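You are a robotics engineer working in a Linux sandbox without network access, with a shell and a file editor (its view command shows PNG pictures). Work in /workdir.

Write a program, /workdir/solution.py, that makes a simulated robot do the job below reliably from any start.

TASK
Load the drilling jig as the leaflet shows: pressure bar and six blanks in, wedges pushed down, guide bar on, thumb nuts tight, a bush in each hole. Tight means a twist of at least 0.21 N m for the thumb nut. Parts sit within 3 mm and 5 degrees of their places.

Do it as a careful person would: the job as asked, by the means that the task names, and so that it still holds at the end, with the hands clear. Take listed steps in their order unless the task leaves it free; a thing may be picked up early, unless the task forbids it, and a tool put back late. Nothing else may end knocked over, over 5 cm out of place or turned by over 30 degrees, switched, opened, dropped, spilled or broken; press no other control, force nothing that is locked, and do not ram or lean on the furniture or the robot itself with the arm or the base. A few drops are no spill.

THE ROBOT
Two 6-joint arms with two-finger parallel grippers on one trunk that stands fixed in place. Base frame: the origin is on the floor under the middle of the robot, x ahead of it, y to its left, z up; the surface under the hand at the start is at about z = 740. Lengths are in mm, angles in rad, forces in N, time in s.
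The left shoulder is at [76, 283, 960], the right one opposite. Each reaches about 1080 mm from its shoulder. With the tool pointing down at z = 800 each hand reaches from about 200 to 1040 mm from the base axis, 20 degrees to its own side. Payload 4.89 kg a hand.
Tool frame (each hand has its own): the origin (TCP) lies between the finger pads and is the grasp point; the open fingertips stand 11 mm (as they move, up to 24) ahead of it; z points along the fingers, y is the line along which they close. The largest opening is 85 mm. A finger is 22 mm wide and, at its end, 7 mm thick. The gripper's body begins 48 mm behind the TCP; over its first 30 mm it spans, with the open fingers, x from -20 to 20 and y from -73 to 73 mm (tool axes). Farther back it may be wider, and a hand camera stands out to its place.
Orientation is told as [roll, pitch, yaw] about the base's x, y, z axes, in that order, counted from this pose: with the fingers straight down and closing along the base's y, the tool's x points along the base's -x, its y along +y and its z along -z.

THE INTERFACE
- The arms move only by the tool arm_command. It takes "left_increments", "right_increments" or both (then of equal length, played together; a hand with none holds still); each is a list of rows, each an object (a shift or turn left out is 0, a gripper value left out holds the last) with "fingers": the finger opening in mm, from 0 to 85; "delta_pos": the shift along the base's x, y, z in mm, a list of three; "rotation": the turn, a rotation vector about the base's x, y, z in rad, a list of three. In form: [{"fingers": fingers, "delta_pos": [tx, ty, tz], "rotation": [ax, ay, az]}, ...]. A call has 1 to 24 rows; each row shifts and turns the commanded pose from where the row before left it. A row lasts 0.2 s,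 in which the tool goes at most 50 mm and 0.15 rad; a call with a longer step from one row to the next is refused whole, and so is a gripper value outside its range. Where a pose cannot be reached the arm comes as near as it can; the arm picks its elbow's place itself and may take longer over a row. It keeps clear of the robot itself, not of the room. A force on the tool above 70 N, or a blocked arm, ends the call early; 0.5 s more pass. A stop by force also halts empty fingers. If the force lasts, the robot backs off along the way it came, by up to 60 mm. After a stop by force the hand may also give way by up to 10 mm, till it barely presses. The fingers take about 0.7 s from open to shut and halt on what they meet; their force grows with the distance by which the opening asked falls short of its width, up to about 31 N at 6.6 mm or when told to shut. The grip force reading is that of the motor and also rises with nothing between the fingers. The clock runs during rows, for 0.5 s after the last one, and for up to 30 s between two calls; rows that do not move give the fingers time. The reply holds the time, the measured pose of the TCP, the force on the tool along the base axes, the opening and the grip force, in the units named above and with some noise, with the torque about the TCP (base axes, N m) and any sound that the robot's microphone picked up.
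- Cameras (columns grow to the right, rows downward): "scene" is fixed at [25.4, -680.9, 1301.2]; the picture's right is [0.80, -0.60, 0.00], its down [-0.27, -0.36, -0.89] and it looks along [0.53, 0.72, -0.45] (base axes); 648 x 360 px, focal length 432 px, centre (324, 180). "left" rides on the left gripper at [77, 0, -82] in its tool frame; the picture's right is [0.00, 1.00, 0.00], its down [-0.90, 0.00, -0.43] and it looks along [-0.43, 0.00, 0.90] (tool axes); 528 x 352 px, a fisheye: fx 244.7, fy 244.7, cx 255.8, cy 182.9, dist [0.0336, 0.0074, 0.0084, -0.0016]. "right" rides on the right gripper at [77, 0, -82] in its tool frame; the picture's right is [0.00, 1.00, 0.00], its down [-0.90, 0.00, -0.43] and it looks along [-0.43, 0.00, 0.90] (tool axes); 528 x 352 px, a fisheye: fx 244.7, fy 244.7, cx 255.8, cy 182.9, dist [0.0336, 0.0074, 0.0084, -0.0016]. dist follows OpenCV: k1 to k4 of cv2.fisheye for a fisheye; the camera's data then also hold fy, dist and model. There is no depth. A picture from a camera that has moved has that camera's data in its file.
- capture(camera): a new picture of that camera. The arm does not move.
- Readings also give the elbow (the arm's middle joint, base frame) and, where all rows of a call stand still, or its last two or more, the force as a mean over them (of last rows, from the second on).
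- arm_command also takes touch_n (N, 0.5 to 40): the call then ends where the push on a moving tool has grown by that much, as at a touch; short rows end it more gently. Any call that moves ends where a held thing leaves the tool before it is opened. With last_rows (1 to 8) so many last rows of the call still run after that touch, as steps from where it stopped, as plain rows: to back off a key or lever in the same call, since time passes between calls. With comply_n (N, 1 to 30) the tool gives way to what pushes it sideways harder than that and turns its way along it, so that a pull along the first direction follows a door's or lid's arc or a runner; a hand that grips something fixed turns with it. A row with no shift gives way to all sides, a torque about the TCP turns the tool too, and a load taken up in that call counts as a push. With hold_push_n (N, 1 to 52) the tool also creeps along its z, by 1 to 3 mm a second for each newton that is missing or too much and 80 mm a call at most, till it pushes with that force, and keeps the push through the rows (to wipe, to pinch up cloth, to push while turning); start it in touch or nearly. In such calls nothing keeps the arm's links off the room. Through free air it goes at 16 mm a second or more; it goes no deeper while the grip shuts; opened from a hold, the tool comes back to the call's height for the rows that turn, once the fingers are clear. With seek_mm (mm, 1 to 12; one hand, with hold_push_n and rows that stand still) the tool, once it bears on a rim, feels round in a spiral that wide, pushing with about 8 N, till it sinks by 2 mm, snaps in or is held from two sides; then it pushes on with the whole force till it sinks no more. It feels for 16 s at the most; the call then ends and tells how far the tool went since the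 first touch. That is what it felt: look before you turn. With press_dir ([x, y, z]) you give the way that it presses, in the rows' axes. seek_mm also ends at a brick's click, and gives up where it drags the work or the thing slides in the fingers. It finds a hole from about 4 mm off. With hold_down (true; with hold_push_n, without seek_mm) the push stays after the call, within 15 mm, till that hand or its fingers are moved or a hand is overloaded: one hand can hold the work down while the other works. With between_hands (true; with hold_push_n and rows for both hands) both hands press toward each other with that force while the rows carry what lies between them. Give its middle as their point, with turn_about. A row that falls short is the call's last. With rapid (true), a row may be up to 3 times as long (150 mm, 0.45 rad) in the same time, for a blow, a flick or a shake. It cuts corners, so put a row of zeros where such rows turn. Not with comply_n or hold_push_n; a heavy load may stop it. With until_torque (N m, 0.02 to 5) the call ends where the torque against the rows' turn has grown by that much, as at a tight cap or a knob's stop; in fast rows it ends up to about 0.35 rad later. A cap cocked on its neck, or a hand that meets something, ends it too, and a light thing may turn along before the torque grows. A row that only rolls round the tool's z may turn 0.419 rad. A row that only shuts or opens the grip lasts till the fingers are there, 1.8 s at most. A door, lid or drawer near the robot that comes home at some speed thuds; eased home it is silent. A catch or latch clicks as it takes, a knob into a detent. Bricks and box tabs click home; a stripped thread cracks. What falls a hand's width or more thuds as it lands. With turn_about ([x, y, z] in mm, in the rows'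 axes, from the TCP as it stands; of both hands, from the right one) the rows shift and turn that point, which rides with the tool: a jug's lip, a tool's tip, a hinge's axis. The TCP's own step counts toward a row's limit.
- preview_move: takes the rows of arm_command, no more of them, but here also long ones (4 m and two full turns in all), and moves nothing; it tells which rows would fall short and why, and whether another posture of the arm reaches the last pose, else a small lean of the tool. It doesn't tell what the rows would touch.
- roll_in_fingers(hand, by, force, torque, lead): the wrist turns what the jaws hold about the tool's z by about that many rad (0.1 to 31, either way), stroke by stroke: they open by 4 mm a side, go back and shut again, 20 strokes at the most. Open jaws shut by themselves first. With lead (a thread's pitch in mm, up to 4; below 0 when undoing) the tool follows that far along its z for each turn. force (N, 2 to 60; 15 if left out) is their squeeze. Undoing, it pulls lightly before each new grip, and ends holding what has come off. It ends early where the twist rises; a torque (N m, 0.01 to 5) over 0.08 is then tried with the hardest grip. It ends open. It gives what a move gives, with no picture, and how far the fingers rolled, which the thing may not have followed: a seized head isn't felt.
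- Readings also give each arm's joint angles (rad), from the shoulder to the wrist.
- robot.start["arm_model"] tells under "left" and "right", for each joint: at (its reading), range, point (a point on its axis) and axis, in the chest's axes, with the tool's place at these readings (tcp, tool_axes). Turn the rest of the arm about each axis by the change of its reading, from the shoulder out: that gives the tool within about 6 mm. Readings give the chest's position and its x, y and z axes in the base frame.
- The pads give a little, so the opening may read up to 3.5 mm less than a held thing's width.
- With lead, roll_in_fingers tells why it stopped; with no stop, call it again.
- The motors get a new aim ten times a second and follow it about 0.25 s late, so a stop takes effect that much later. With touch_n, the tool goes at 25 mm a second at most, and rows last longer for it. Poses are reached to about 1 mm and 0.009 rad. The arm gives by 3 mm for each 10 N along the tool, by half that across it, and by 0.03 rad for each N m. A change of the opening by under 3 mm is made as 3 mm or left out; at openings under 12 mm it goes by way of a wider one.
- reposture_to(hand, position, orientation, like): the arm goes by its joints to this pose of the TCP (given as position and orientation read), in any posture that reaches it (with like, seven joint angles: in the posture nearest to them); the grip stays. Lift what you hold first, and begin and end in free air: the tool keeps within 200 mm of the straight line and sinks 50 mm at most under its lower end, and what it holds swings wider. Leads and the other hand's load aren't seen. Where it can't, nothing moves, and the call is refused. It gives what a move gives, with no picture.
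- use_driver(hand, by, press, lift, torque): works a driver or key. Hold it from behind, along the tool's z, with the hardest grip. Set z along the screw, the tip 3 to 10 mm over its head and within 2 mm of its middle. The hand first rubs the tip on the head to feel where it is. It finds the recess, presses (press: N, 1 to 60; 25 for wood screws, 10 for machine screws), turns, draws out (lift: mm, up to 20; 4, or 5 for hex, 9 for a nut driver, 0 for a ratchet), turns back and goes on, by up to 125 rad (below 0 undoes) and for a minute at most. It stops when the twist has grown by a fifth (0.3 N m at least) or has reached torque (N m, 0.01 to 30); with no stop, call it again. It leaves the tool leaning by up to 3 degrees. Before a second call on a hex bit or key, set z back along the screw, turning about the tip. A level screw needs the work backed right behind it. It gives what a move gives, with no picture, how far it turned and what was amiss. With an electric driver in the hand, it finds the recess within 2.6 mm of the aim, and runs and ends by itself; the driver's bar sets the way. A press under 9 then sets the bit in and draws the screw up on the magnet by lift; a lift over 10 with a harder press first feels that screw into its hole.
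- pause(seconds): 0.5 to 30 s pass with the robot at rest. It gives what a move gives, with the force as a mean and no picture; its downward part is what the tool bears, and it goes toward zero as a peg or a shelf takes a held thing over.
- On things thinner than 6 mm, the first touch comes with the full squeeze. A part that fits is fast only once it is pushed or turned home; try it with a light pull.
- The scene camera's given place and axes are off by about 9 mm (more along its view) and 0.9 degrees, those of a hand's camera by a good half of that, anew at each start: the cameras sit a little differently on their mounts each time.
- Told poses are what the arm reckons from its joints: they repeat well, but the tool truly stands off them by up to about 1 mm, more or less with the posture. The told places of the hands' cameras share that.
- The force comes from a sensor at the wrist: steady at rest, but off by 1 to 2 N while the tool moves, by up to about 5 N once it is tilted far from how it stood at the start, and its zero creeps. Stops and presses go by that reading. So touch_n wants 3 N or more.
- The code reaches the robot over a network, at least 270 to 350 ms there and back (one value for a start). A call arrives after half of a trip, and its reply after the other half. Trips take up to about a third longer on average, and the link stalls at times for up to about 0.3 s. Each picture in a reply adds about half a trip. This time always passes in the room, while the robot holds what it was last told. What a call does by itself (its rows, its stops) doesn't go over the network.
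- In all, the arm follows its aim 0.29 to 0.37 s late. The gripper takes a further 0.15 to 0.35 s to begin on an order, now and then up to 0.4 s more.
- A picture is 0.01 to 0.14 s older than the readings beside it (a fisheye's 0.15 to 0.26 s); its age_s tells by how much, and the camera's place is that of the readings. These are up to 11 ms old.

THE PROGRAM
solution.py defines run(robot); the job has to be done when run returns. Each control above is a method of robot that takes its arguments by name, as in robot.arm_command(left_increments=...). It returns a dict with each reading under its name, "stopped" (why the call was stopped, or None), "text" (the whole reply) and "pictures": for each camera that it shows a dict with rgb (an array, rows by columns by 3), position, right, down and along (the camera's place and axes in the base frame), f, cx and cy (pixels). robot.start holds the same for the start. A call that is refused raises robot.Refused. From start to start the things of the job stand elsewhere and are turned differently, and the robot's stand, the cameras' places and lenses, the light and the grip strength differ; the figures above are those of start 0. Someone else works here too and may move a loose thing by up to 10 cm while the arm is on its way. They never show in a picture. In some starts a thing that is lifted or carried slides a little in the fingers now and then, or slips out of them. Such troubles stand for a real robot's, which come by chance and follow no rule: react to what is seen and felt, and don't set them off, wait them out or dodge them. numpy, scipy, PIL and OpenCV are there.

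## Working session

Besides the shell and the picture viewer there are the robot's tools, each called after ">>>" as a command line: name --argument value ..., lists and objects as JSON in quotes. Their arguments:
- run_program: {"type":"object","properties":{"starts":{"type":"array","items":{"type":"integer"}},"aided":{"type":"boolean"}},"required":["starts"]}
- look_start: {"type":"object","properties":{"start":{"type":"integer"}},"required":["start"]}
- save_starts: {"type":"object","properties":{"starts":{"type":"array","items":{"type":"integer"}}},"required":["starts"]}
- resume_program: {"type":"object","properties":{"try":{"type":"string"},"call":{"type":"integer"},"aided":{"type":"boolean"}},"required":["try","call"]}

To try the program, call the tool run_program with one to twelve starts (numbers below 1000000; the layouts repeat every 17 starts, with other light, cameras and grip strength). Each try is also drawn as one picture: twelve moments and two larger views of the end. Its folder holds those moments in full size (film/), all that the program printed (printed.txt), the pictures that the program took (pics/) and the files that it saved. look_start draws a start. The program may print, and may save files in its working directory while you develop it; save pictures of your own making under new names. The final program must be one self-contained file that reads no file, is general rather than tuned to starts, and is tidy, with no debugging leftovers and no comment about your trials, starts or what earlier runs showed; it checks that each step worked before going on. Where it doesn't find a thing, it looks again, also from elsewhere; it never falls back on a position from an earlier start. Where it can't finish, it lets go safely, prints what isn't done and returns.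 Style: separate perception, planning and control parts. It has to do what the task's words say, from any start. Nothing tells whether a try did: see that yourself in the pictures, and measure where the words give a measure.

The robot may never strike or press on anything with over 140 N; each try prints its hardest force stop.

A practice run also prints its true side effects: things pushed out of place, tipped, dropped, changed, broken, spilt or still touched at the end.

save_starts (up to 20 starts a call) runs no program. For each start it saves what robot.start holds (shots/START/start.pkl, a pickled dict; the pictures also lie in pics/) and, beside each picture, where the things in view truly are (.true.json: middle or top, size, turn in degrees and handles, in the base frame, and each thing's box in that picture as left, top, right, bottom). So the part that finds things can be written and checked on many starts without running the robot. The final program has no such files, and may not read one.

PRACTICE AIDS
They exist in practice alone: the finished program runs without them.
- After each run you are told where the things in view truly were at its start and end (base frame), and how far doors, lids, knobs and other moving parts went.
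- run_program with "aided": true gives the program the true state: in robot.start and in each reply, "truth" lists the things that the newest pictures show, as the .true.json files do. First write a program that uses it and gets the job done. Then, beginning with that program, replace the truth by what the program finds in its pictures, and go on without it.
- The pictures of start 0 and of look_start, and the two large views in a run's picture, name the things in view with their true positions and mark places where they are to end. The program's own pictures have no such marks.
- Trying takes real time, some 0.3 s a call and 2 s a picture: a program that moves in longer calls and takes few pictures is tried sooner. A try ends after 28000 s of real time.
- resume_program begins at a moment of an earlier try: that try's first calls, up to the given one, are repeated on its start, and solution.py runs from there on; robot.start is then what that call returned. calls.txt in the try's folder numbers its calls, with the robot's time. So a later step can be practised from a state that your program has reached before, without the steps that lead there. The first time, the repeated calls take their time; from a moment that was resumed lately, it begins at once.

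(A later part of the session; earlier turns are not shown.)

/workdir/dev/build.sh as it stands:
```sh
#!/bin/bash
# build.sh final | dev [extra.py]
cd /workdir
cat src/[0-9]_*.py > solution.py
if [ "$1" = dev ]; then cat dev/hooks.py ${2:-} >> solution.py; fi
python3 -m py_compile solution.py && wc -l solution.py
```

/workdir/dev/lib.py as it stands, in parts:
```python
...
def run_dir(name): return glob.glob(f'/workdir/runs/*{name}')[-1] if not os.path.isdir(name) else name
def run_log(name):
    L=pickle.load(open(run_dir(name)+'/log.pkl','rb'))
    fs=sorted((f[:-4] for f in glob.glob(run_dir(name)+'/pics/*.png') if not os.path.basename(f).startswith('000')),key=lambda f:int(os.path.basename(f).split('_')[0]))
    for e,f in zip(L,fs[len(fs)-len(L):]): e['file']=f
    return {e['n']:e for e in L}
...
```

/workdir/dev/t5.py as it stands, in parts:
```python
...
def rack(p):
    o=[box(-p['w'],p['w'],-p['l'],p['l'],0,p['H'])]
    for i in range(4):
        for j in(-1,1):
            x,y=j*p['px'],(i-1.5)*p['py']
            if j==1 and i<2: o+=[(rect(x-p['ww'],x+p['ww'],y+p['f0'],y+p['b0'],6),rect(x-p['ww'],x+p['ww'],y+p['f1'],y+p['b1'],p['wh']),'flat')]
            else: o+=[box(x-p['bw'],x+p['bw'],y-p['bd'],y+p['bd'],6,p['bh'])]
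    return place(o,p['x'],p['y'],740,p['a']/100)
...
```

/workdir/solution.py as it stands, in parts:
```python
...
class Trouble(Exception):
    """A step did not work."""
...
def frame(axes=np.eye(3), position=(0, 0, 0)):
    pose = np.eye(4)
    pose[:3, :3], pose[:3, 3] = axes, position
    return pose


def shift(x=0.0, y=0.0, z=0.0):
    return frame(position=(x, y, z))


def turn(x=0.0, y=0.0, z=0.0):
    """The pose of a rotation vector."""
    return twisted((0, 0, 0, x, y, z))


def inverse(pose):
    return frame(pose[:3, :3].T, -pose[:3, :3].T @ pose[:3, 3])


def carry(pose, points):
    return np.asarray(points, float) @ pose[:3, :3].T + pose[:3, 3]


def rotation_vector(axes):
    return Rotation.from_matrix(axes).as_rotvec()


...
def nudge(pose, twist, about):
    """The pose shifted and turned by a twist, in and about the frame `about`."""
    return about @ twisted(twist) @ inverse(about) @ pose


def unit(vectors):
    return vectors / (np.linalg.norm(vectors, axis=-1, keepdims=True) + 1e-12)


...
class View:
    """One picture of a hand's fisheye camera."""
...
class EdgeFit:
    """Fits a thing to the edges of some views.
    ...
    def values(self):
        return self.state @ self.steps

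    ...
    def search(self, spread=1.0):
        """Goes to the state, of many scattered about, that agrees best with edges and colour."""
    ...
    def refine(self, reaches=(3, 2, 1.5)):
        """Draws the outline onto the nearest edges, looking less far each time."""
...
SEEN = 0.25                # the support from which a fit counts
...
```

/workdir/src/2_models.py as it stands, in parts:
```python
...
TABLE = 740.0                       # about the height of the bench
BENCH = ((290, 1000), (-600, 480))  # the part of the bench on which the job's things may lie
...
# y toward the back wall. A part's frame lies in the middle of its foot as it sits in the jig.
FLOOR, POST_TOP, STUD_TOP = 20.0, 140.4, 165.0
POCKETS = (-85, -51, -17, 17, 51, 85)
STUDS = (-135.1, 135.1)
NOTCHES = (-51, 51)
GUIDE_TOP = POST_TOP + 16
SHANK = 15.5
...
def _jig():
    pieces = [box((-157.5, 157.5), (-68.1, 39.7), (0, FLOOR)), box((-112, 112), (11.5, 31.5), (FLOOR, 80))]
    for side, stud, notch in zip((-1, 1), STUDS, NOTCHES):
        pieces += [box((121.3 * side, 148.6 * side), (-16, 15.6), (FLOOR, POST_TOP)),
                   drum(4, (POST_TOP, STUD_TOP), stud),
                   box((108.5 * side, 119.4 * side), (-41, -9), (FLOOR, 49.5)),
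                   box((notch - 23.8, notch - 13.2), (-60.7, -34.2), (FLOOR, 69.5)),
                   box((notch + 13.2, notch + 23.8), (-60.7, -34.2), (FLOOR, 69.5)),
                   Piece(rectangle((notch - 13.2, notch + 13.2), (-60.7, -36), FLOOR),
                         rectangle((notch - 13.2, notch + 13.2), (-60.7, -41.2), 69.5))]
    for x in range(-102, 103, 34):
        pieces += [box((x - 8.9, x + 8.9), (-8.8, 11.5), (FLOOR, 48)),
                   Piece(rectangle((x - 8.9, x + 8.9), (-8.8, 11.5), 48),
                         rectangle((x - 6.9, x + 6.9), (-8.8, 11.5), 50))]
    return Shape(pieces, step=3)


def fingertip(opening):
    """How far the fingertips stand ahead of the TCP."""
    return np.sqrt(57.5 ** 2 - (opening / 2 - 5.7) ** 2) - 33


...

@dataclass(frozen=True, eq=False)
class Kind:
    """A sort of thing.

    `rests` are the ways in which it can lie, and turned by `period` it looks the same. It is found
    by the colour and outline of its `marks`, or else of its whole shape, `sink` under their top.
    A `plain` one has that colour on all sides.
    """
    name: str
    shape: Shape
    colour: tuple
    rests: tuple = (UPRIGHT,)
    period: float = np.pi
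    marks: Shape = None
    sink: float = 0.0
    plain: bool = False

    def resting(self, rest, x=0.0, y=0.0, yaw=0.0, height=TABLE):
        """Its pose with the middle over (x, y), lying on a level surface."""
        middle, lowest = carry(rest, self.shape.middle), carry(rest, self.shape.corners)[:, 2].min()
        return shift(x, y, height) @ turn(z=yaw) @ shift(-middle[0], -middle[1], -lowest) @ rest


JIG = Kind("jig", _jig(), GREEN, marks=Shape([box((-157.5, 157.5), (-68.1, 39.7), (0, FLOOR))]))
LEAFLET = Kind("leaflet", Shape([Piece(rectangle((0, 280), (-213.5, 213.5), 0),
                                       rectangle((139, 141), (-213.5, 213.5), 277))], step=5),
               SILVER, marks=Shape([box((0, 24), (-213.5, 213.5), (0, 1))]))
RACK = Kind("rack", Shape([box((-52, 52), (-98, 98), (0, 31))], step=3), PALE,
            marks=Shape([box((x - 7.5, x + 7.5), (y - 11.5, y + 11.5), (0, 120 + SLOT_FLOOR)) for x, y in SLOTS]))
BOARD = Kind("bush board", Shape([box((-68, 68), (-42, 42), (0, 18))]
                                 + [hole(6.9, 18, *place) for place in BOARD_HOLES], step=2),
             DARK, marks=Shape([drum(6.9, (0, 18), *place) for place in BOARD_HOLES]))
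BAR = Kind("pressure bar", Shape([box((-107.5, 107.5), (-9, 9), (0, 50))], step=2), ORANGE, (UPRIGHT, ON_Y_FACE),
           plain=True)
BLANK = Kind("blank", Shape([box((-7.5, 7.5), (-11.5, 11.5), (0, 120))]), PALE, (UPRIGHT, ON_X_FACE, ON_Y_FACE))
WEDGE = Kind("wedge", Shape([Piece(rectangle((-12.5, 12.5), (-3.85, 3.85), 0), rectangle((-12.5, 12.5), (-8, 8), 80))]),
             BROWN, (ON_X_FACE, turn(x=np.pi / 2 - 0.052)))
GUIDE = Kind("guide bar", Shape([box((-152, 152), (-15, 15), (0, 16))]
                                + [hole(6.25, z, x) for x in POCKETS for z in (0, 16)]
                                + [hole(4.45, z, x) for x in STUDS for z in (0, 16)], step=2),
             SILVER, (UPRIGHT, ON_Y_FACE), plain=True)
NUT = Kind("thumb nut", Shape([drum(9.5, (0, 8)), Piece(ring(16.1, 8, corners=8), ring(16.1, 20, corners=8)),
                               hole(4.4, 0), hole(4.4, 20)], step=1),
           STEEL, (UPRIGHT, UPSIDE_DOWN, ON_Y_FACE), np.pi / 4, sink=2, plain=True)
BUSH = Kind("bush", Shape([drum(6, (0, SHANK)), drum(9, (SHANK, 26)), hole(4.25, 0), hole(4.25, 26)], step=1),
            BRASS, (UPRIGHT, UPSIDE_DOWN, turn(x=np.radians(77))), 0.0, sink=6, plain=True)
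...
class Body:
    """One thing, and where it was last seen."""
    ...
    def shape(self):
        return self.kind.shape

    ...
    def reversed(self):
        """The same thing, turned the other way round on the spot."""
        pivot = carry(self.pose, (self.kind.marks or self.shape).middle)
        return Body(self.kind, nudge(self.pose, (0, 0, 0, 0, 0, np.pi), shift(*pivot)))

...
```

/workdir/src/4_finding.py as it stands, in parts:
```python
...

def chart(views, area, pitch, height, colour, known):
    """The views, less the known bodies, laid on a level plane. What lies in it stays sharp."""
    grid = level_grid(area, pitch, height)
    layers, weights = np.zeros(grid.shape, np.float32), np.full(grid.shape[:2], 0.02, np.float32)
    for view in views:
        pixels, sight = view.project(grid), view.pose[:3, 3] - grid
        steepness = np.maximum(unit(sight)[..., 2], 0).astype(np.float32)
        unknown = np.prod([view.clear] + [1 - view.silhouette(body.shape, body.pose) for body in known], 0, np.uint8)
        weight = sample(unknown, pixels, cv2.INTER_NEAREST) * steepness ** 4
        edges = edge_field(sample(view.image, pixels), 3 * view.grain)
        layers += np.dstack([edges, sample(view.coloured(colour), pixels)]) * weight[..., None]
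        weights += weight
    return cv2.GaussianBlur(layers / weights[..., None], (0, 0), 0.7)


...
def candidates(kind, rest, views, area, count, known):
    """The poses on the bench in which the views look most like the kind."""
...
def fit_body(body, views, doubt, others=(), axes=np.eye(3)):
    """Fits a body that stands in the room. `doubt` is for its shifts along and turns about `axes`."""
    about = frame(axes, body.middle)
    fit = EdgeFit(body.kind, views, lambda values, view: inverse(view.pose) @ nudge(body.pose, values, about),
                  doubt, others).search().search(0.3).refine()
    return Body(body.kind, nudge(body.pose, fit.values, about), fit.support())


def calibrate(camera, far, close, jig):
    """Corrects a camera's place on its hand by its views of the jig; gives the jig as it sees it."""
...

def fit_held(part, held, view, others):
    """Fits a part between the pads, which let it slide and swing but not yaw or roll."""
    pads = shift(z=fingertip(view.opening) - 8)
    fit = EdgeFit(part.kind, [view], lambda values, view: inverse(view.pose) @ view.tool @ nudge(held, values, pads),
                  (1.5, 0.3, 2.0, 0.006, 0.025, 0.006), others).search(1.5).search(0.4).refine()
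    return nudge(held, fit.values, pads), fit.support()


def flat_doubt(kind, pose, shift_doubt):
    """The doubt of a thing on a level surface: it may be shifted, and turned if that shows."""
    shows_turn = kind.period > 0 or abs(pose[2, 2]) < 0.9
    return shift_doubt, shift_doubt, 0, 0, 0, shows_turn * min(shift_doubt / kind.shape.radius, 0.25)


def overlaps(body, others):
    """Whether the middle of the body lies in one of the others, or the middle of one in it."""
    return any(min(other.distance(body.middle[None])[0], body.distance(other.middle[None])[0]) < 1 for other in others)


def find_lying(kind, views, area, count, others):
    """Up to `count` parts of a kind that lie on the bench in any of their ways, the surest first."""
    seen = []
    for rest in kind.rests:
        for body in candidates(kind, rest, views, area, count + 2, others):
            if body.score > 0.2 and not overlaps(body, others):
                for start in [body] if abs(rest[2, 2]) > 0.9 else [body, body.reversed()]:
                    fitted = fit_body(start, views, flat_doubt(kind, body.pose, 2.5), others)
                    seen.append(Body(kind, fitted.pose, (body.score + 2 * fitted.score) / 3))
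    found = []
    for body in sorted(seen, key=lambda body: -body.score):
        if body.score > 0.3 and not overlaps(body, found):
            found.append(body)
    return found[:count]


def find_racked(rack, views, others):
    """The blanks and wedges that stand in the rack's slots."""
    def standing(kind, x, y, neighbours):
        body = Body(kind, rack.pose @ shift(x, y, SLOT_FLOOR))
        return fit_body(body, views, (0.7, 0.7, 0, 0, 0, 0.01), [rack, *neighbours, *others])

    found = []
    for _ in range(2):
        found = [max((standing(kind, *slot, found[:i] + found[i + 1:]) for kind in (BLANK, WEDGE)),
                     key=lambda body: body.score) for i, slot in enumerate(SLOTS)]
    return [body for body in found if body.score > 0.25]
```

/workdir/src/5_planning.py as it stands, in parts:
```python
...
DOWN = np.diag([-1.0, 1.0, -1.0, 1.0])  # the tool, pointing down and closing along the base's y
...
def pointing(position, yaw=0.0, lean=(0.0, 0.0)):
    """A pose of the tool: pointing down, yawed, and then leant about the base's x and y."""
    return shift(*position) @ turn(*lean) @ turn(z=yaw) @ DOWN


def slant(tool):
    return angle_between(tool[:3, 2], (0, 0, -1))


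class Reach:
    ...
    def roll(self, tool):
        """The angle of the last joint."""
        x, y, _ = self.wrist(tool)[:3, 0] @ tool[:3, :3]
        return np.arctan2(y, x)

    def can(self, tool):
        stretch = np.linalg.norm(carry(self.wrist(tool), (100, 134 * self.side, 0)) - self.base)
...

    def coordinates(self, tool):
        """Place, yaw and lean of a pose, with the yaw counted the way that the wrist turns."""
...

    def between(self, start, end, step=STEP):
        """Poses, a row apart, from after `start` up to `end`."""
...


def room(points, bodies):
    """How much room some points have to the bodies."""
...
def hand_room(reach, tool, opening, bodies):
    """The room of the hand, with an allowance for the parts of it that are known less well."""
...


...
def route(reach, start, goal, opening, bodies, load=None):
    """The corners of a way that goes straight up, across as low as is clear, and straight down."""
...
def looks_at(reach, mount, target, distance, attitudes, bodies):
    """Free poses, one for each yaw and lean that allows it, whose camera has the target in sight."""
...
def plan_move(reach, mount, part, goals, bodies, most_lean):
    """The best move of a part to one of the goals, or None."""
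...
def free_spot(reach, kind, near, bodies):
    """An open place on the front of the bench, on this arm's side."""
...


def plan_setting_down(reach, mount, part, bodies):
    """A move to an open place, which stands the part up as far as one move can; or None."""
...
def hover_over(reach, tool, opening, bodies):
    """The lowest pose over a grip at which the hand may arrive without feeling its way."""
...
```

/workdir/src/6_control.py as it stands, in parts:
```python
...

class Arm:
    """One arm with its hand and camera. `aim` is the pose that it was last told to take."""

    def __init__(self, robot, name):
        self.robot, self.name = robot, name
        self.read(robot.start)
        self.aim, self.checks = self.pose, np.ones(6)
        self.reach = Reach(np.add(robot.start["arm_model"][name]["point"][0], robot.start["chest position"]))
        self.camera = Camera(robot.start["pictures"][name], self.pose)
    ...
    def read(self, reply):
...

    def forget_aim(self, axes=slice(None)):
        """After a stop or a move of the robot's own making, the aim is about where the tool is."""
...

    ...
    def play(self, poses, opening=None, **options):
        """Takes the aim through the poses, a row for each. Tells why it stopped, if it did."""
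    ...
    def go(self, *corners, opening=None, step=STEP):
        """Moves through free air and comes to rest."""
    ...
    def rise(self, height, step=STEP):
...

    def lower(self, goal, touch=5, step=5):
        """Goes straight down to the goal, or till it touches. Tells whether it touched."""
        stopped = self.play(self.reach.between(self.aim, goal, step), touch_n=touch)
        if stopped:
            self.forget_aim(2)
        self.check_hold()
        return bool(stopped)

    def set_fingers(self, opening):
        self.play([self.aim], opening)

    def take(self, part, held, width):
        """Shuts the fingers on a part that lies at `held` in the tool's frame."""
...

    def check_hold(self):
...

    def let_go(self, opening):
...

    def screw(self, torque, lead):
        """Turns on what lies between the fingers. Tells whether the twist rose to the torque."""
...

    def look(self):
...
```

```bash
cd /workdir; python3 - <<'EOF'
s=open('src/2_models.py').read()
old=s[s.index("@dataclass(frozen=True, eq=False)\nclass Seat:"):]
new='''@dataclass(frozen=True, eq=False)
class Seat:
    """Where a part goes, in the jig's frame.

    It is sighted at `entry` above that, can meet something from `mouth` on, is lowered till it bears
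    `touch`, and counts as put in once it is `slack` above its place or less.
    """
    kind: Kind
    x: float
    y: float
    z: float
    entry: float
    mouth: float
    touch: float = 5.0
    slack: float = 3.0

    def pose(self, jig):
        return jig.pose @ shift(self.x, self.y, self.z)


BAR_SEAT = Seat(BAR, 0, -23.5, FLOOR, 62, 50, slack=6)
BLANK_SEATS = [Seat(BLANK, x, -1.2, FLOOR, 72, 60, touch=8, slack=6) for x in POCKETS[::-1]]
WEDGE_SEATS = [Seat(WEDGE, x, -35.3, FLOOR + 6, 72, 44, slack=25) for x in NOTCHES[::-1]]
GUIDE_SEAT = Seat(GUIDE, 0, 0, POST_TOP, 37, STUD_TOP - POST_TOP)
NUT_SEATS = [Seat(NUT, x, 0, GUIDE_TOP, 22, STUD_TOP - GUIDE_TOP, slack=10) for x in STUDS]
BUSH_SEATS = [Seat(BUSH, x, 0, GUIDE_TOP - SHANK, 28, SHANK) for x in POCKETS]
SEATS = [BAR_SEAT, *BLANK_SEATS, *WEDGE_SEATS, GUIDE_SEAT, *NUT_SEATS, *BUSH_SEATS]
'''
s=s.replace(old,new)
s=s.replace("FLOOR, POST_TOP, STUD_TOP = 20.0, 140.4, 165.0\n","FLOOR, STOP_TOP, POST_TOP, STUD_TOP = 20.0, 49.5, 140.4, 165.0\n").replace("(-41, -9), (FLOOR, 49.5))","(-41, -9), (FLOOR, STOP_TOP))")
open('src/2_models.py','w').write(s)

s=open('src/4_finding.py').read()
old=s[s.index("def fit_held("):s.index("def flat_doubt(")]
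new='''def fit_held(kind, held, view, others):
    """Fits a part between the pads, which let it slide and swing. Small changes are taken for noise."""
    pads = shift(z=fingertip(view.opening) - 8)

    def relative(values, view):
        return inverse(view.pose) @ view.tool @ nudge(held, values, pads)

    near = EdgeFit(kind, [view], relative, (0.25 + 2 * abs(view.tool[2, 0]), 0.25, 2, 0.004, 0.015, 0.004), others)
    wide = EdgeFit(kind, [view], relative, (3, 0.25, 4, 0.004, 0.06, 0.004), others)
    near.search(1.5).search(0.4).refine()
    wide.search(1.3).search(0.3).search(0.1).refine()
    fit = wide if wide.support() > 1.25 * near.support() + 0.08 else near
    clear = np.abs(fit.values) > (1, np.inf, 2, np.inf, 0.024, np.inf)
    return nudge(held, fit.values * clear, pads), fit.support()


'''
s=s.replace(old,new)
old=s[s.index("def find_lying("):s.index("def find_racked(")]
new='''def find_lying(kind, views, area, count, others):
    """About `count` things on the bench that look like the kind in any of its ways to lie, the surest first."""
    seen = []
    for rest in kind.rests:
        for body in candidates(kind, rest, views, area, count + 2, others):
            if body.score > 0.2 and not overlaps(body, others):
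                for start in [body] if abs(rest[2, 2]) > 0.9 else [body, body.reversed()]:
                    fitted = fit_body(start, views, flat_doubt(kind, body.pose, 2.5), others)
                    seen.append(Body(kind, fitted.pose, (body.score + 2 * fitted.score) / 3))
    found = []
    for body in sorted(seen, key=lambda body: -body.score):
        if body.score > 0.3 and not overlaps(body, found):
            found.append(body)
    return found


'''
s=s.replace(old,new)
s+='''

class World:
    """What is known to stand on the bench, and how views change that."""

    def __init__(self):
        self.jig = self.leaflet = self.rack = self.board = None
        self.loose, self.seated = [], {}
        self.first_views, self.first_parts = [], []

    def bodies(self, *without):
        known = [self.jig, self.leaflet, self.rack, self.board, *self.loose, *self.seated.values()]
        return [body for body in known if body and body not in without]

    def lying(self, kind):
        return [part for part in self.loose if part.kind is kind]

    def missing(self, kind):
        """How many parts of a kind are neither in the jig nor known to lie somewhere."""
        return sum(seat.kind is kind for seat in SEATS) - sum(body.kind is kind for body in self.bodies())

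    def racked(self, part):
        return part.upright and self.rack.distance(carry(part.pose, [(0, 0, 5)]))[0] < 0

    def find_parts(self, views):
        """Finds the parts as they are laid out, and keeps these views."""
        for kind in (BAR, GUIDE, NUT, BUSH):
            self.loose += find_lying(kind, views, BENCH, self.missing(kind), self.bodies())[:self.missing(kind)]
        self.first_views, self.first_parts = views, [replace(part) for part in self.loose]

    def is_foreign(self, body):
        """Whether this is something that lay here all along while all parts of its kind lay elsewhere."""
        own = [part for part in self.first_parts if part.kind is body.kind and part.score > SURE]
        if len(own) < sum(seat.kind is body.kind for seat in SEATS) or overlaps(body, own):
            return False
        fixtures = [self.jig, self.leaflet]
        return fit_body(body, self.first_views, flat_doubt(body.kind, body.pose, 1.5), fixtures).score > 0.55 * body.score

    def find_again(self, kind, views, area):
        """Forgets where the parts of a kind lay on an area of the bench, and finds them in the views."""
        (x0, x1), (y0, y1) = area
        for part in self.lying(kind):
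            if x0 < part.middle[0] < x1 and y0 < part.middle[1] < y1 and not self.racked(part):
                self.loose.remove(part)
        found = find_lying(kind, views, area, self.missing(kind) + 2, self.bodies())
        self.loose += [body for body in found if not self.is_foreign(body)][:self.missing(kind)]

    def refit_jig(self, view, *in_hand):
        """Finds the jig, or the guide bar on it, as this camera sees it from here; the rest goes along."""
        mark = self.seated.get(GUIDE_SEAT, self.jig)
        seen = fit_body(mark, [view], (1, 1, 0.5, 0, 0, 0.003), self.bodies(mark) + list(in_hand))
        if seen.score > SEEN:
            change = seen.pose @ np.linalg.inv(mark.pose)
            for body in (self.jig, *self.seated.values()):
                body.pose = change @ body.pose

    def refit_part(self, part, view):
        """Finds a loose part anew, near where it was. Tells whether it is there."""
        doubt = (1.5, 1.5, 0.5, 0.006, 0.006, 0.02) if self.racked(part) else flat_doubt(part.kind, part.pose, 2)
        seen = fit_body(part, [view], doubt, self.bodies(part))
        if seen.score > SEEN:
            part.pose, part.score = seen.pose, seen.score
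        return seen.score > SEEN

    def shows_seated(self, seat, views):
        """Whether the views show a part at its seat."""
        part = self.seated[seat]
        doubt = (0.7, 1.5, 0.7, 0.015, 0.01, 0.25 if seat.kind is NUT else 0.005)
        seen = fit_body(part, views, doubt, self.bodies(part), self.jig.pose[:3, :3])
        error = carry(inverse(seat.pose(self.jig)), seen.middle) - part.shape.middle
        if seen.score > SEEN and seat.kind is NUT:
            part.pose = seen.pose
        return seen.score > SEEN and np.abs(error[:2]).max() < 4 and abs(error[2]) < 3
'''
s=s.replace('''def chart(views,''','''SEEN, SURE = 0.25, 0.4  # the support from which a fit counts, and from which it leaves no doubt


def chart(views,''',1)
open('src/4_finding.py','w').write(s)

s=open('src/6_control.py').read()
old=s[s.index("    def lower(self, goal"):s.index("    def set_fingers(")]
new='''    def feel(self, goal, touch=5, step=5):
        """Goes straight to the goal, or till it touches. Tells whether it touched."""
        way = np.abs(unit(goal[:3, 3] - self.aim[:3, 3]))
        stopped = self.play(self.reach.between(self.aim, goal, step), touch_n=touch)
        if stopped:
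            self.forget_aim(np.flatnonzero(way > 0.2))
        self.check_hold()
        return bool(stopped)

    def press(self, force):
        """Presses down on what the tool touches. Tells whether that came to bear the force."""
        for _ in range(6):
            goal = shift(z=-GIVE * (force + 1 - self.force[2])) @ self.aim
            self.play(self.reach.between(self.aim, goal, 2) + [goal] * 3)
            if self.force[2] > force - 2:
                return True
        return False

'''
s=s.replace(old,new)
s=s.replace('''class Arm:''','''GIVE = 0.33  # how far the arm gives for each newton along the tool


class Arm:''')
open('src/6_control.py','w').write(s)

s=open('src/5_planning.py').read()
s+='''

def plan_poke(reach, jig, point, quarters, bodies):
    """The roomiest pose, square to the jig, that has the shut fingertips at a point."""
    tools = [frame((jig.pose @ turn(z=quarter * np.pi / 2) @ DOWN)[:3, :3], point + (0, 0, fingertip(0)))
             for quarter in quarters]
    return max(tools, key=lambda tool: 100 * reach.can(tool) + hand_room(reach, tool, 0, bodies) - abs(reach.roll(tool)))
'''
open('src/5_planning.py','w').write(s)
EOF
cat > src/7_job.py <<'EOF'


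# ======================================================================================
# The job
# ======================================================================================

ATTEMPTS = 6
TIGHT, THREAD = 0.37, 1.25  # the twist asked for on a thumb nut (N m), and its thread's pitch
WEDGING = (24, 34, 44)      # the pushes on a wedge, till it is down

SURVEY = {"right": ((500, -400), (700, -400), (680, -150), (500, -150)),
          "left": ((500, 350), (680, 350), (680, 120), (500, 120))}
# Attitudes of the hand for looking at something: yaw, and lean about the base's x and y.
ALL_ROUND = ((1.57, 0, 0), (0, 0.4, 0), (0, 0, -0.45), (0, 0, 0), (0, -0.4, 0), (-1.57, 0, 0))
SIDES = ((1.57, 0, -0.3), (0, 0, -0.4), (-1.57, 0, -0.3))
CLOSER = ((1.57, 0, 0), (0, 0, 0), (-1.57, 0, 0))
# Where a part is tried, along and across the jig, till it goes in.
DODGES = ((0, 0), (1.2, 0), (-1.2, 0), (0, -1.3), (0, 1.3), (1.8, 1.5), (-1.8, -1.5), (-1.8, 1.5), (1.8, -1.5))


class Job:
    def __init__(self, robot):
        self.left, self.right = Arm(robot, "left"), Arm(robot, "right")
        self.arms = (self.right, self.left)
        self.world = World()
        self.tight = set()

    # ---- getting about ----

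    def travel(self, arm, goal, opening=None):
        """Takes a hand, with what it holds, over everything to the goal; the other one makes room."""
        for other in self.arms:
            if other is not arm and np.linalg.norm(other.aim[:3, 3] - other.home[:3, 3]) > 20:
                self._travel(other, other.home)
        self._travel(arm, goal, opening)

    def _travel(self, arm, goal, opening=None):
        load = carry(arm.held, arm.part.shape.cloud) if arm.part else None
        up, *rest = route(arm.reach, arm.aim, goal, max(arm.opening, opening or 0), self.world.bodies(), load)
        if opening is not None and up[2, 3] > arm.aim[2, 3] + 1:
            arm.go(up)
        arm.go(up, *rest, opening=opening)

    # ---- looking ----

    def look_from(self, arm, poses):
        views = []
        for pose in poses:
            self.travel(arm, pose, 85)
            views.append(arm.look())
        return views

    def survey(self, arm, yaw=0.0):
        return self.look_from(arm, [pointing((x, y, TABLE + 320), yaw) for x, y in SURVEY[arm.name]])

    def look_at(self, arm, target, distance, attitudes):
        for distance in (distance, distance + 50, distance + 100):
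            poses = looks_at(arm.reach, arm.camera.mount, target, distance, attitudes, self.world.bodies())
            if len(poses) > len(attitudes) / 2:
                break
        return self.look_from(arm, poses)

    def find_fixture(self, kind, views, count, least):
        """Finds a fixture in the views, or else in new ones from other sides."""
        doubt = (4, 4, 0, 0, 0, 0.03) if all(view.camera.calibrated for view in views) else (8, 8, 7, 0, 0, 0.03)
        for yaw in (None, 1.2, -1.2):
            if yaw:
                views = [view for arm in self.arms for view in self.survey(arm, yaw)]
            body = find_fixture(kind, views, doubt, count, self.world.bodies())
            if body.score > least:
                return body
        raise Trouble(f"the {kind.name} is not to be found")

    def take_stock(self):
        """Finds everything on the bench, and the true places of the hands' cameras."""
        world = self.world
        self._travel(self.left, self.left.home)
        right, left = (self.survey(arm) for arm in self.arms)
        world.jig = self.find_fixture(JIG, right, 4, 0.33)
        world.leaflet = self.find_fixture(LEAFLET, right, 4, 0.4)
        views = right + left
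        for arm, own in ((self.left, left), (self.right, right)):
            close = self.look_at(arm, carry(world.jig.pose, (0, -10, 60)), 280, ALL_ROUND)
            world.jig = calibrate(arm.camera, own, close, world.jig)
            if world.jig.score < 0.35:
                raise Trouble(f"the {arm.name} camera does not make out the jig")
            views += close
        world.leaflet = fit_body(world.leaflet, views, (8, 8, 0, 0, 0, 0.02), [world.jig])
        world.leaflet.pose[2, 3] = TABLE
        world.rack = self.find_fixture(RACK, views, 2, 0.35)
        world.loose = find_racked(world.rack, views, [world.jig])
        world.board = self.find_fixture(BOARD, views, 2, 0.45)
        world.find_parts(views)

    def search_near(self, arm, kind, place, span=140):
        views = self.look_at(arm, np.r_[place[:2], TABLE + 10], 200 + span * 0.7, CLOSER)
        self.world.find_again(kind, views, [(value - span, value + span) for value in place[:2]])

    def search_everywhere(self, kind):
        for yaw in (0.0, 1.4, -1.4):
            self.world.find_again(kind, [view for arm in self.arms for view in self.survey(arm, yaw)], BENCH)
            if self.world.lying(kind):
                return
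        raise Trouble(f"no {kind.name} is to be found")

    def sits(self, arm, seat):
        """Looks whether a part is at its seat, from where the hand is and then from other sides."""
        view = arm.look()
        self.world.refit_jig(view)
        return (self.world.shows_seated(seat, [view])
                or self.world.shows_seated(seat, self.look_at(arm, self.world.seated[seat].middle, 200, SIDES)))

    # ---- handling a part ----

    def next_part(self, kind):
        if not self.world.lying(kind):
            self.search_everywhere(kind)
        return max(self.world.lying(kind), key=lambda part: part.score)

    def plan(self, part, seat):
        """The arm and the move that bring a part to its seat, or else nearer to that."""
        arms = self.arms[::-1] if self.world.racked(part) or part.middle[1] > 170 else self.arms
        lean, others = 1.0 if part.kind in (BLANK, WEDGE) else 0.0, self.world.bodies(part)
        for arm in arms:
            move = plan_move(arm.reach, arm.camera.mount, part, [seat.pose(self.world.jig)], others, lean)
            if move:
                return arm, move, True
            move = plan_setting_down(arm.reach, arm.camera.mount, part, others)
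            if move:
                return arm, move, False
        raise Trouble(f"there is no room to grip the {part.kind.name}")

    def pick(self, arm, part, move):
        """Looks at a part from close by and takes it up. Tells whether it was still there."""
        grip, opening, planned = move.grip, move.pick.opening, part.pose
        self.travel(arm, hover_over(arm.reach, move.pick.pose @ grip.tool, opening, self.world.bodies()), opening)
        if not self.world.refit_part(part, arm.look()):
            return False
        tool = part.pose @ inverse(planned) @ move.pick.pose @ grip.tool
        if hand_room(arm.reach, tool, opening, self.world.bodies(part)) < 0.5:
            raise Trouble(f"the {part.kind.name} lies nearer to something than it seemed")
        arm.go(shift(z=arm.aim[2, 3] - tool[2, 3] - 8) @ tool)
        if arm.feel(tool, touch=4) and arm.pose[2, 3] > tool[2, 3] + 3:
            raise Trouble(f"the fingers met something over the {part.kind.name}")
        x, _, z = (inverse(arm.pose) @ tool)[:3, 3]
        self.world.loose.remove(part)
        arm.take(part, shift(x, 0, z) @ inverse(grip.tool), grip.width)
        arm.rise(35, step=9)
        return True

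    def sight_load(self, arm):
        """Sees how the part lies between the pads. Gives the view."""
        view = arm.look()
        held, support = fit_held(arm.part.kind, arm.held, view, self.world.bodies())
        if support > SEEN:
            arm.held = held
        arm.part.pose = view.tool @ arm.held
        return view

    def set_down(self, arm, goal, opening):
        """Stands or lays what the hand holds on the bench."""
        self.travel(arm, shift(z=45) @ goal @ inverse(arm.held))
        self.sight_load(arm)
        tool = goal @ inverse(arm.held)
        arm.go(shift(z=10) @ tool, step=12)
        arm.feel(shift(z=-4) @ tool, touch=3, step=1.2)
        part = arm.let_go(opening)
        part.pose, part.score = goal, 1.0
        self.world.loose.append(part)
        arm.rise(50, step=10)

    # ---- putting a part in ----

    def height_over(self, arm, seat):
        """How far the held part's middle is over where it would be in its seat."""
        middle = seat.kind.shape.middle
        return carry(arm.pose @ arm.held, middle)[2] - carry(seat.pose(self.world.jig), middle)[2]

    def feel_for_stop(self, arm, tool):
        """Dips one end of the pressure bar and slides it up to its stop. Gives the tool's true place."""
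        jig, dip = self.world.jig.pose, STOP_TOP - FLOOR - 7
        corner = BAR_SEAT.pose(self.world.jig) @ shift(x=BAR.shape.size[0] / 2)

        def dipped(x, z):
            return nudge(tool, (x, 0, z, 0, 0.07, 0), corner)

        arm.go(dipped(-4, BAR_SEAT.mouth + 4))
        arm.feel(dipped(-4, dip), step=3)
        if arm.pose[2, 3] > dipped(-4, dip)[2, 3] + 3 or not arm.feel(dipped(7, dip), touch=3.5, step=0.5):
            return tool
        found = (arm.pose - dipped(0, dip))[:3, 3] @ jig[:3, 0]
        tool = nudge(tool, (found - 0.6, 0, 0, 0, 0, 0), jig)
        arm.play(arm.reach.between(arm.aim, shift(z=dip - 3) @ tool, 1))
        return tool

    def turn_bush_home(self, arm, seat, tool):
        """A bush that jams in its hole is eased, turned a little and pushed again."""
        tried, jam = [0], arm.pose[2, 3] - tool[2, 3]
        for angle in (30, -30, 60, -60, 15, -15, 45, -45, 75, -75):
            turned = nudge(tool, (0, 0, 0, 0, 0, np.radians(angle)), shift(*(tool @ arm.held)[:3, 3]))
            if (angle % 90 in tried or not arm.reach.can(turned)
                    or hand_room(arm.reach, shift(z=1) @ turned, arm.width + 5, self.world.bodies()) < 1):
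                continue
            tried.append(angle % 90)
            ease = max(jam + 3, SHANK - 2.5)
            eased = shift(z=tool[2, 3] + ease - arm.aim[2, 3]) @ arm.aim
            arm.play(arm.reach.between(arm.aim, eased, 3) + arm.reach.between(eased, shift(z=ease) @ turned))
            arm.feel(shift(z=-3) @ turned, touch=seat.touch, step=2)
            if self.height_over(arm, seat) < seat.slack:
                return

    def insert(self, arm, seat, likeness):
        """Brings the held part over its seat, sights both, and feels its way in."""
        def tool_at(dodge=(0, 0)):
            return seat.pose(self.world.jig) @ shift(*dodge) @ likeness @ inverse(arm.held)

        self.travel(arm, shift(z=seat.entry) @ tool_at())
        for dodge in DODGES:
            self.world.refit_jig(self.sight_load(arm), arm.part)
            tool = tool_at(dodge)
            if seat is BAR_SEAT:
                tool = self.feel_for_stop(arm, tool)
            else:
                arm.go(shift(z=seat.mouth + 5) @ tool, step=12)
            arm.feel(shift(z=-3) @ tool, touch=seat.touch, step=2)
            if seat.kind is BUSH and seat.slack < self.height_over(arm, seat) < SHANK - 2:
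                self.turn_bush_home(arm, seat, tool)
            if self.height_over(arm, seat) < seat.slack:
                return
            arm.rise(seat.entry - self.height_over(arm, seat), step=8)
        raise Trouble(f"the {seat.kind.name} does not go in")

    def tighten(self, arm, seat):
        """Runs the nut between the fingers down its stud till it is tight."""
        for _ in range(6):
            if arm.screw(TIGHT, THREAD):
                self.tight.add(seat)
                return
        raise Trouble("a thumb nut does not get tight")

    def fill(self, seat):
        """One try at putting a part into a seat. Tells whether it is in."""
        world = self.world
        part = self.next_part(seat.kind)
        if not part.upright and part.score < 1:
            self.search_near(self.arms[int(part.middle[1] > 170)], part.kind, part.middle, 30)
            part = self.next_part(seat.kind)
        arm, move, to_seat = self.plan(part, seat)
        if not self.pick(arm, part, move):
            world.loose.remove(part)
            self.search_near(arm, part.kind, part.middle)
            return False
        if not to_seat:
            self.set_down(arm, move.place.pose, move.place.opening)
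            return False
        self.insert(arm, seat, inverse(seat.pose(world.jig)) @ move.place.pose)
        opening = move.place.opening
        if hand_room(arm.reach, shift(z=2) @ arm.pose, opening, world.bodies()) < 1:
            opening = arm.width + 4.5
        if seat.kind is NUT:
            arm.part = None
            self.tighten(arm, seat)
        else:
            arm.let_go(opening)
        part.pose = shift(z=max(self.height_over(arm, seat), 0) * (seat.kind is WEDGE)) @ seat.pose(world.jig)
        world.seated[seat] = part
        arm.rise(50, step=12)
        if seat.kind is not WEDGE and not self.sits(arm, seat):
            del world.seated[seat]
            raise Trouble(f"the {seat.kind.name} does not sit where it should")
        return True

    def recover(self):
        """Gets the hands empty and clear after a step that did not work."""
        for arm in self.arms:
            if arm.part and abs(arm.opening - arm.width) > 4:
                part = arm.let_go(min(max(arm.opening, arm.width) + 8, 85))
                arm.rise(40, step=12)
                self.search_near(arm, part.kind, part.middle)
            elif arm.part:
                x, y, _ = free_spot(arm.reach, arm.part.kind, arm.pose[:3, 3], self.world.bodies())
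                pose = arm.pose @ arm.held
                self.set_down(arm, arm.part.kind.resting(frame(pose[:3, :3]), x, y), arm.width + 10)

    def load(self, seat):
        for _ in range(ATTEMPTS):
            try:
                if self.fill(seat):
                    return
            except Trouble as trouble:
                print(f"trying again: {trouble}")
                self.recover()
        raise Trouble(f"the {seat.kind.name} could not be put in")

    # ---- pushing things home ----

    def close_up_bar(self):
        """Pushes the pressure bar up to the blanks, which opens the notches for the wedges."""
        arm, world = self.left, self.world
        tool = plan_poke(arm.reach, world.jig, carry(world.jig.pose, (0, -50, FLOOR + 20)), (1,), world.bodies())
        self.travel(arm, shift(z=45) @ tool, 0)
        if arm.feel(tool) or not arm.feel(nudge(tool, (0, 20, 0, 0, 0, 0), world.jig.pose), touch=10, step=1):
            raise Trouble("the pressure bar is not felt where it should be")
        arm.go(tool, shift(z=45) @ tool, step=12)
        world.seated[BAR_SEAT].pose = world.jig.pose @ shift(0, -20.5, FLOOR)

    def push_wedge(self, seat):
        """Pushes a wedge down with the shut fingertips. Tells whether it is at its place."""
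        arm, world, wedge = self.left, self.world, self.world.seated[seat]
        place = carry(seat.pose(world.jig), (0, 0, WEDGE.shape.size[2]))
        tool = plan_poke(arm.reach, world.jig, place, range(4), world.bodies(wedge))
        self.travel(arm, shift(z=seat.slack + 10) @ tool, 0)
        down = False
        if arm.feel(shift(z=-8) @ tool, step=2):
            for force in WEDGING:
                down = arm.press(force) and arm.pose[2, 3] < tool[2, 3] + 1.5
                if down:
                    break
        wedge.pose = shift(z=arm.pose[2, 3] - tool[2, 3]) @ seat.pose(world.jig)
        arm.rise(50, step=12)
        return down

    def work(self):
        self.take_stock()
        for seat in [BAR_SEAT, *BLANK_SEATS]:
            self.load(seat)
        self.close_up_bar()
        for seat in WEDGE_SEATS:
            self.load(seat)
        for seat in WEDGE_SEATS * 2:
            if not self.push_wedge(seat):
                print("a wedge does not go down")
        for seat in [GUIDE_SEAT, *NUT_SEATS, *BUSH_SEATS]:
            self.load(seat)

    def withdraw(self):
        for arm in self.arms:
            self._travel(arm, arm.home)


def run(robot):
    job = Job(robot)
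    try:
        job.work()
    except (Trouble, robot.Refused) as trouble:
        print(f"giving up: {trouble}")
    job.withdraw()
EOF
cat > dev/hooks.py <<'EOF'


# ---------------- development hooks ----------------
import pickle as _pickle, time as _time, traceback as _traceback
np.set_printoptions(precision=1, suppress=True, linewidth=220)
_D = dict(n=0, truth=[], t=0, log=[], job=None, prints=0, resume=None)
_NAMES = {'pressure bar': 'pressure bar', 'blank': 'slat blank', 'wedge': 'clamping wedge', 'guide bar': 'guide bar', 'bush': 'drill bush', 'thumb nut': 'thumb nut'}
_KINDS = {k.name: k for k in (JIG, LEAFLET, RACK, BOARD, BAR, BLANK, WEDGE, GUIDE, NUT, BUSH)}
_F = open('log.txt', 'w')
def _p(*a): _F.write(f"[{_D['n']} {_D['t']:.0f}s] " + ' '.join(map(str, a)) + '\n'); _F.flush()
_print = print
def print(*a):
    _p('PRINT', *a); _D['prints'] += 1
    if _D['prints'] < 6 or 'end' in a[0] or 'CRASH' in a[0] or 'giving' in a[0]: _print(_D['n'], *a)
class _Robot:
    def __init__(s, r):
        s._r = r; s.start = r.start; s.Refused = r.Refused
        if _D['resume']: s.start = {**_D['resume']['start'], **{k: v for k, v in r.start.items() if k != 'pictures'}}
    def __getattr__(s, name):
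        f = getattr(s._r, name)
        def call(**kw):
            r = f(**kw); _D['n'] += 1; _D['t'] = r.get('time', _D['t'])
            if 'truth' in r: _D['truth'] = r['truth']
            extra = [l for l in r['text'].split('\n') if not l.startswith(('left', 'right', 'time', 'chest', 'stopped', 'truth'))] if name != 'capture' else []
            if (r.get('stopped') and 'changed by as much' not in r['stopped']) or extra: _p('   !', name, r.get('stopped'), extra)
            return r
        return call
def _tr(body):
    T = [t for t in (_D['truth'] or []) if t['name'] == _NAMES.get(body.kind.name)]
    if not T: return ''
    t = min(T, key=lambda t: np.linalg.norm(body.middle - t['centre']))
    return f"err{body.middle - t['centre']} tilt{t['tilt']}"
def _yaw(p): return round(float(np.degrees(np.arctan2(p[1, 0], p[0, 0]))), 1)
def _hook(owner, name, after):
    f = owner[name] if isinstance(owner, dict) else getattr(owner, name)
    def g(*a, **k):
        r = f(*a, **k); after(r, *a, **k); return r
    if isinstance(owner, dict): owner[name] = g
    else: setattr(owner, name, g)
def _b(b): return b and (b.kind.name, b.pose.copy(), b.score)
def _ub(b): return b and Body(_KINDS[b[0]], b[1].copy(), b[2])
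def _state(j):
    w = j.world
    return dict(fix={k: _b(getattr(w, k)) for k in ('jig', 'leaflet', 'rack', 'board')}, loose=[_b(b) for b in w.loose], first=[_b(b) for b in w.first_parts],
                seated={SEATS.index(s): _b(b) for s, b in w.seated.items()}, tight=[SEATS.index(s) for s in j.tight],
                arms={a.name: dict(aim=a.aim, checks=a.checks.copy(), held=a.held, width=a.width, part=_b(a.part), camera=dict(a.camera.__dict__)) for a in j.arms})
def _restore(j, s):
    w = j.world
    for k, b in s['fix'].items(): setattr(w, k, _ub(b))
    w.loose = [_ub(b) for b in s['loose']]; w.first_parts = [_ub(b) for b in s['first']]; w.seated = {SEATS[i]: _ub(b) for i, b in s['seated'].items()}; j.tight = {SEATS[i] for i in s['tight']}
    for a in j.arms:
        d = dict(s['arms'][a.name]); a.camera.__dict__.update(d.pop('camera')); a.part = _ub(d.pop('part')); a.__dict__.update(d)
    for hand, pic, opening in _D['resume'].get('views', []):
        v = View(dict(pic, rgb=cv2.imdecode(pic['rgb'], 1)), getattr(j, hand).camera, opening); w.first_views.append(v)
def _look(v, arm):
    v.n = _D['n']; j = _D['job']
    _D['log'].append(dict(n=v.n, hand=arm.name, opening=arm.opening, told=v.told, mount=arm.camera.mount, error=arm.camera.error, tint=arm.camera.bench_tint, truth=_D['truth'], fits=[],
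                          bodies=[_b(b) for b in j.world.bodies()], held=arm.part and (arm.part.kind.name, arm.held.copy()), state=_state(j)))
    v.entry = _D['log'][-1]
_hook(Arm, 'look', _look)
def _fit(r, body, views, doubt, *a):
    if len(views) == 1 or (0 < len(views) < 4 and body in _D['job'].world.seated.values()):
        for v in views: v.entry['fits'].append((body.kind.name, body.pose.copy(), r.pose, r.score))
        d = inverse(body.pose) @ r.pose
        if body.kind is not JIG: _p(f'   fit{len(views)} {body.kind.name} {r.score:.2f} d{r.middle - body.middle} r{np.degrees(rotation_vector(d[:3, :3]))} {_tr(r)}')
        else: _p(f'   jig {r.score:.2f} {r.pose[:3, 3]} {_yaw(r.pose)}')
_hook(globals(), 'fit_body', _fit)
def _held(r, kind, held, view, others):
    view.entry['fits'].append((kind.name, view.tool @ held, view.tool @ r[0], r[1]))
    pads = shift(z=fingertip(view.opening) - 8); d = inverse(pads) @ r[0] @ inverse(held) @ pads
    _p(f'   held {kind.name} {r[1]:.2f} w{view.opening}', '' if np.allclose(d, np.eye(4), atol=1e-4) else f'SLID d{d[:3, 3]} r{np.degrees(rotation_vector(d[:3, :3]))}', _tr(Body(kind, view.tool @ r[0])))
_hook(globals(), 'fit_held', _held)
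_hook(globals(), 'calibrate', lambda r, cam, far, close, jig: _p(f'calibrated {len(close)} {r.score:.2f} {r.pose[:3, 3]} {_yaw(r.pose)} mount {cam.error[:3, 3]} {1000 * rotation_vector(cam.error[:3, :3])}'))
_hook(globals(), 'find_lying', lambda r, kind, *a: _p('found', kind.name, ' '.join(f'{b.score:.2f}{b.middle[:2].round()}z{b.pose[2, 2]:.0f}' for b in r)))
_hook(globals(), 'find_racked', lambda r, *a: _p('racked', ' '.join(f'{b.kind.name[0]}{b.score:.2f}' for b in r)))
_hook(globals(), 'find_fixture', lambda r, *a: _p('fixture', r.kind.name, f'{r.score:.2f} {r.pose[:3, 3]} {_yaw(r.pose)}'))
_hook(World, 'is_foreign', lambda r, w, b: _p('   foreign', r, b.middle))
def _plan(r, job, part, seat):
    arm, m, direct = r; a, b = m.pick.pose @ m.grip.tool, m.place.pose @ m.grip.tool
    _p(f"PLAN {part.kind.name} {seat.x} {arm.name} {'seat' if direct else 'DOWN'} from {part.middle} cost {m.grip.cost:.1f} {m.pick.cost:.1f} {m.place.cost:.1f} yaw {np.degrees(arm.reach.coordinates(a)[3]):.0f}>{np.degrees(arm.reach.coordinates(b)[3]):.0f} slant {np.degrees(slant(a)):.0f}>{np.degrees(slant(b)):.0f} open {m.pick.opening} {m.place.opening}")
_hook(Job, 'plan', _plan)
_hook(Arm, 'feel', lambda r, arm, goal, **k: _p(f'   feel {r} rest{arm.pose[:3, 3] - goal[:3, 3]} rot{np.degrees(rotation_vector(arm.pose[:3, :3] @ goal[:3, :3].T))} F{arm.force} w{arm.opening}'))
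_hook(Arm, 'press', lambda r, arm, force: _p(f'   press {r} tip {arm.pose[2, 3] - fingertip(0):.1f} F{arm.force}'))
_hook(Arm, 'screw', lambda r, arm, *a: _p(f'   screw {r} z{(arm.pose @ arm.held)[2, 3]:.1f} F{arm.force} w{arm.opening}'))
_hook(Job, 'feel_for_stop', lambda r, job, arm, tool: _p('   stop', (r - tool)[:3, 3]))
def _init(r, job, robot):
    _D.update(job=job)
    if _D['resume']: _restore(job, _D['resume']['state']); _D['n'] = _D['resume']['n']
_hook(Job, '__init__', _init)
_run = run
def run(robot):
    t = _time.process_time(); wrapped = _Robot(robot)
    start = {**wrapped.start, 'pictures': {k: {**p, 'rgb': None} for k, p in wrapped.start['pictures'].items()}}
    try: _run(wrapped)
    except Exception: print('CRASH ' + _traceback.format_exc())
    print('end; cpu', round(_time.process_time() - t), 'seated', len(_D['job'].world.seated))
    _pickle.dump(_D['log'], open('log.pkl', 'wb')); _pickle.dump(start, open('start.pkl', 'wb'))
EOF
cat > dev/resume.py <<'EOF'
"""resume.py RUN CALL [extra.py] [views]: builds a dev solution that goes on from the picture taken at that call."""
import sys,base64,subprocess
exec(open('/workdir/dev/lib.py').read())
name,n=sys.argv[1],int(sys.argv[2]); L=run_log(name)
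R=dict(n=n,state=L[n]['state'],start=pickle.load(open(run_dir(name)+'/start.pkl','rb')))
if 'views' in sys.argv:
    R['views']=[(e['hand'],dict(json.load(open(e['file']+'.json')),rgb=cv2.imencode('.jpg',cv2.imread(e['file']+'.png')[...,::-1],[1,93])[1]),e['opening']) for e in L.values() if not e['state']['fix']['rack']]
extra=open(sys.argv[3]).read() if len(sys.argv)>3 and sys.argv[3].endswith('.py') else ''
open('/tmp/extra.py','w').write(f"import base64 as _b64\n_D['resume']=_pickle.loads(_b64.b64decode({base64.b64encode(pickle.dumps(R))!r}))\nJob.take_stock=lambda self: None\n"+extra)
subprocess.run(['/workdir/dev/build.sh','dev','/tmp/extra.py'])
EOF
dev/build.sh dev; python3 -m pyflakes solution.py 2>/dev/null | head
```

```text
1654 solution.py
```

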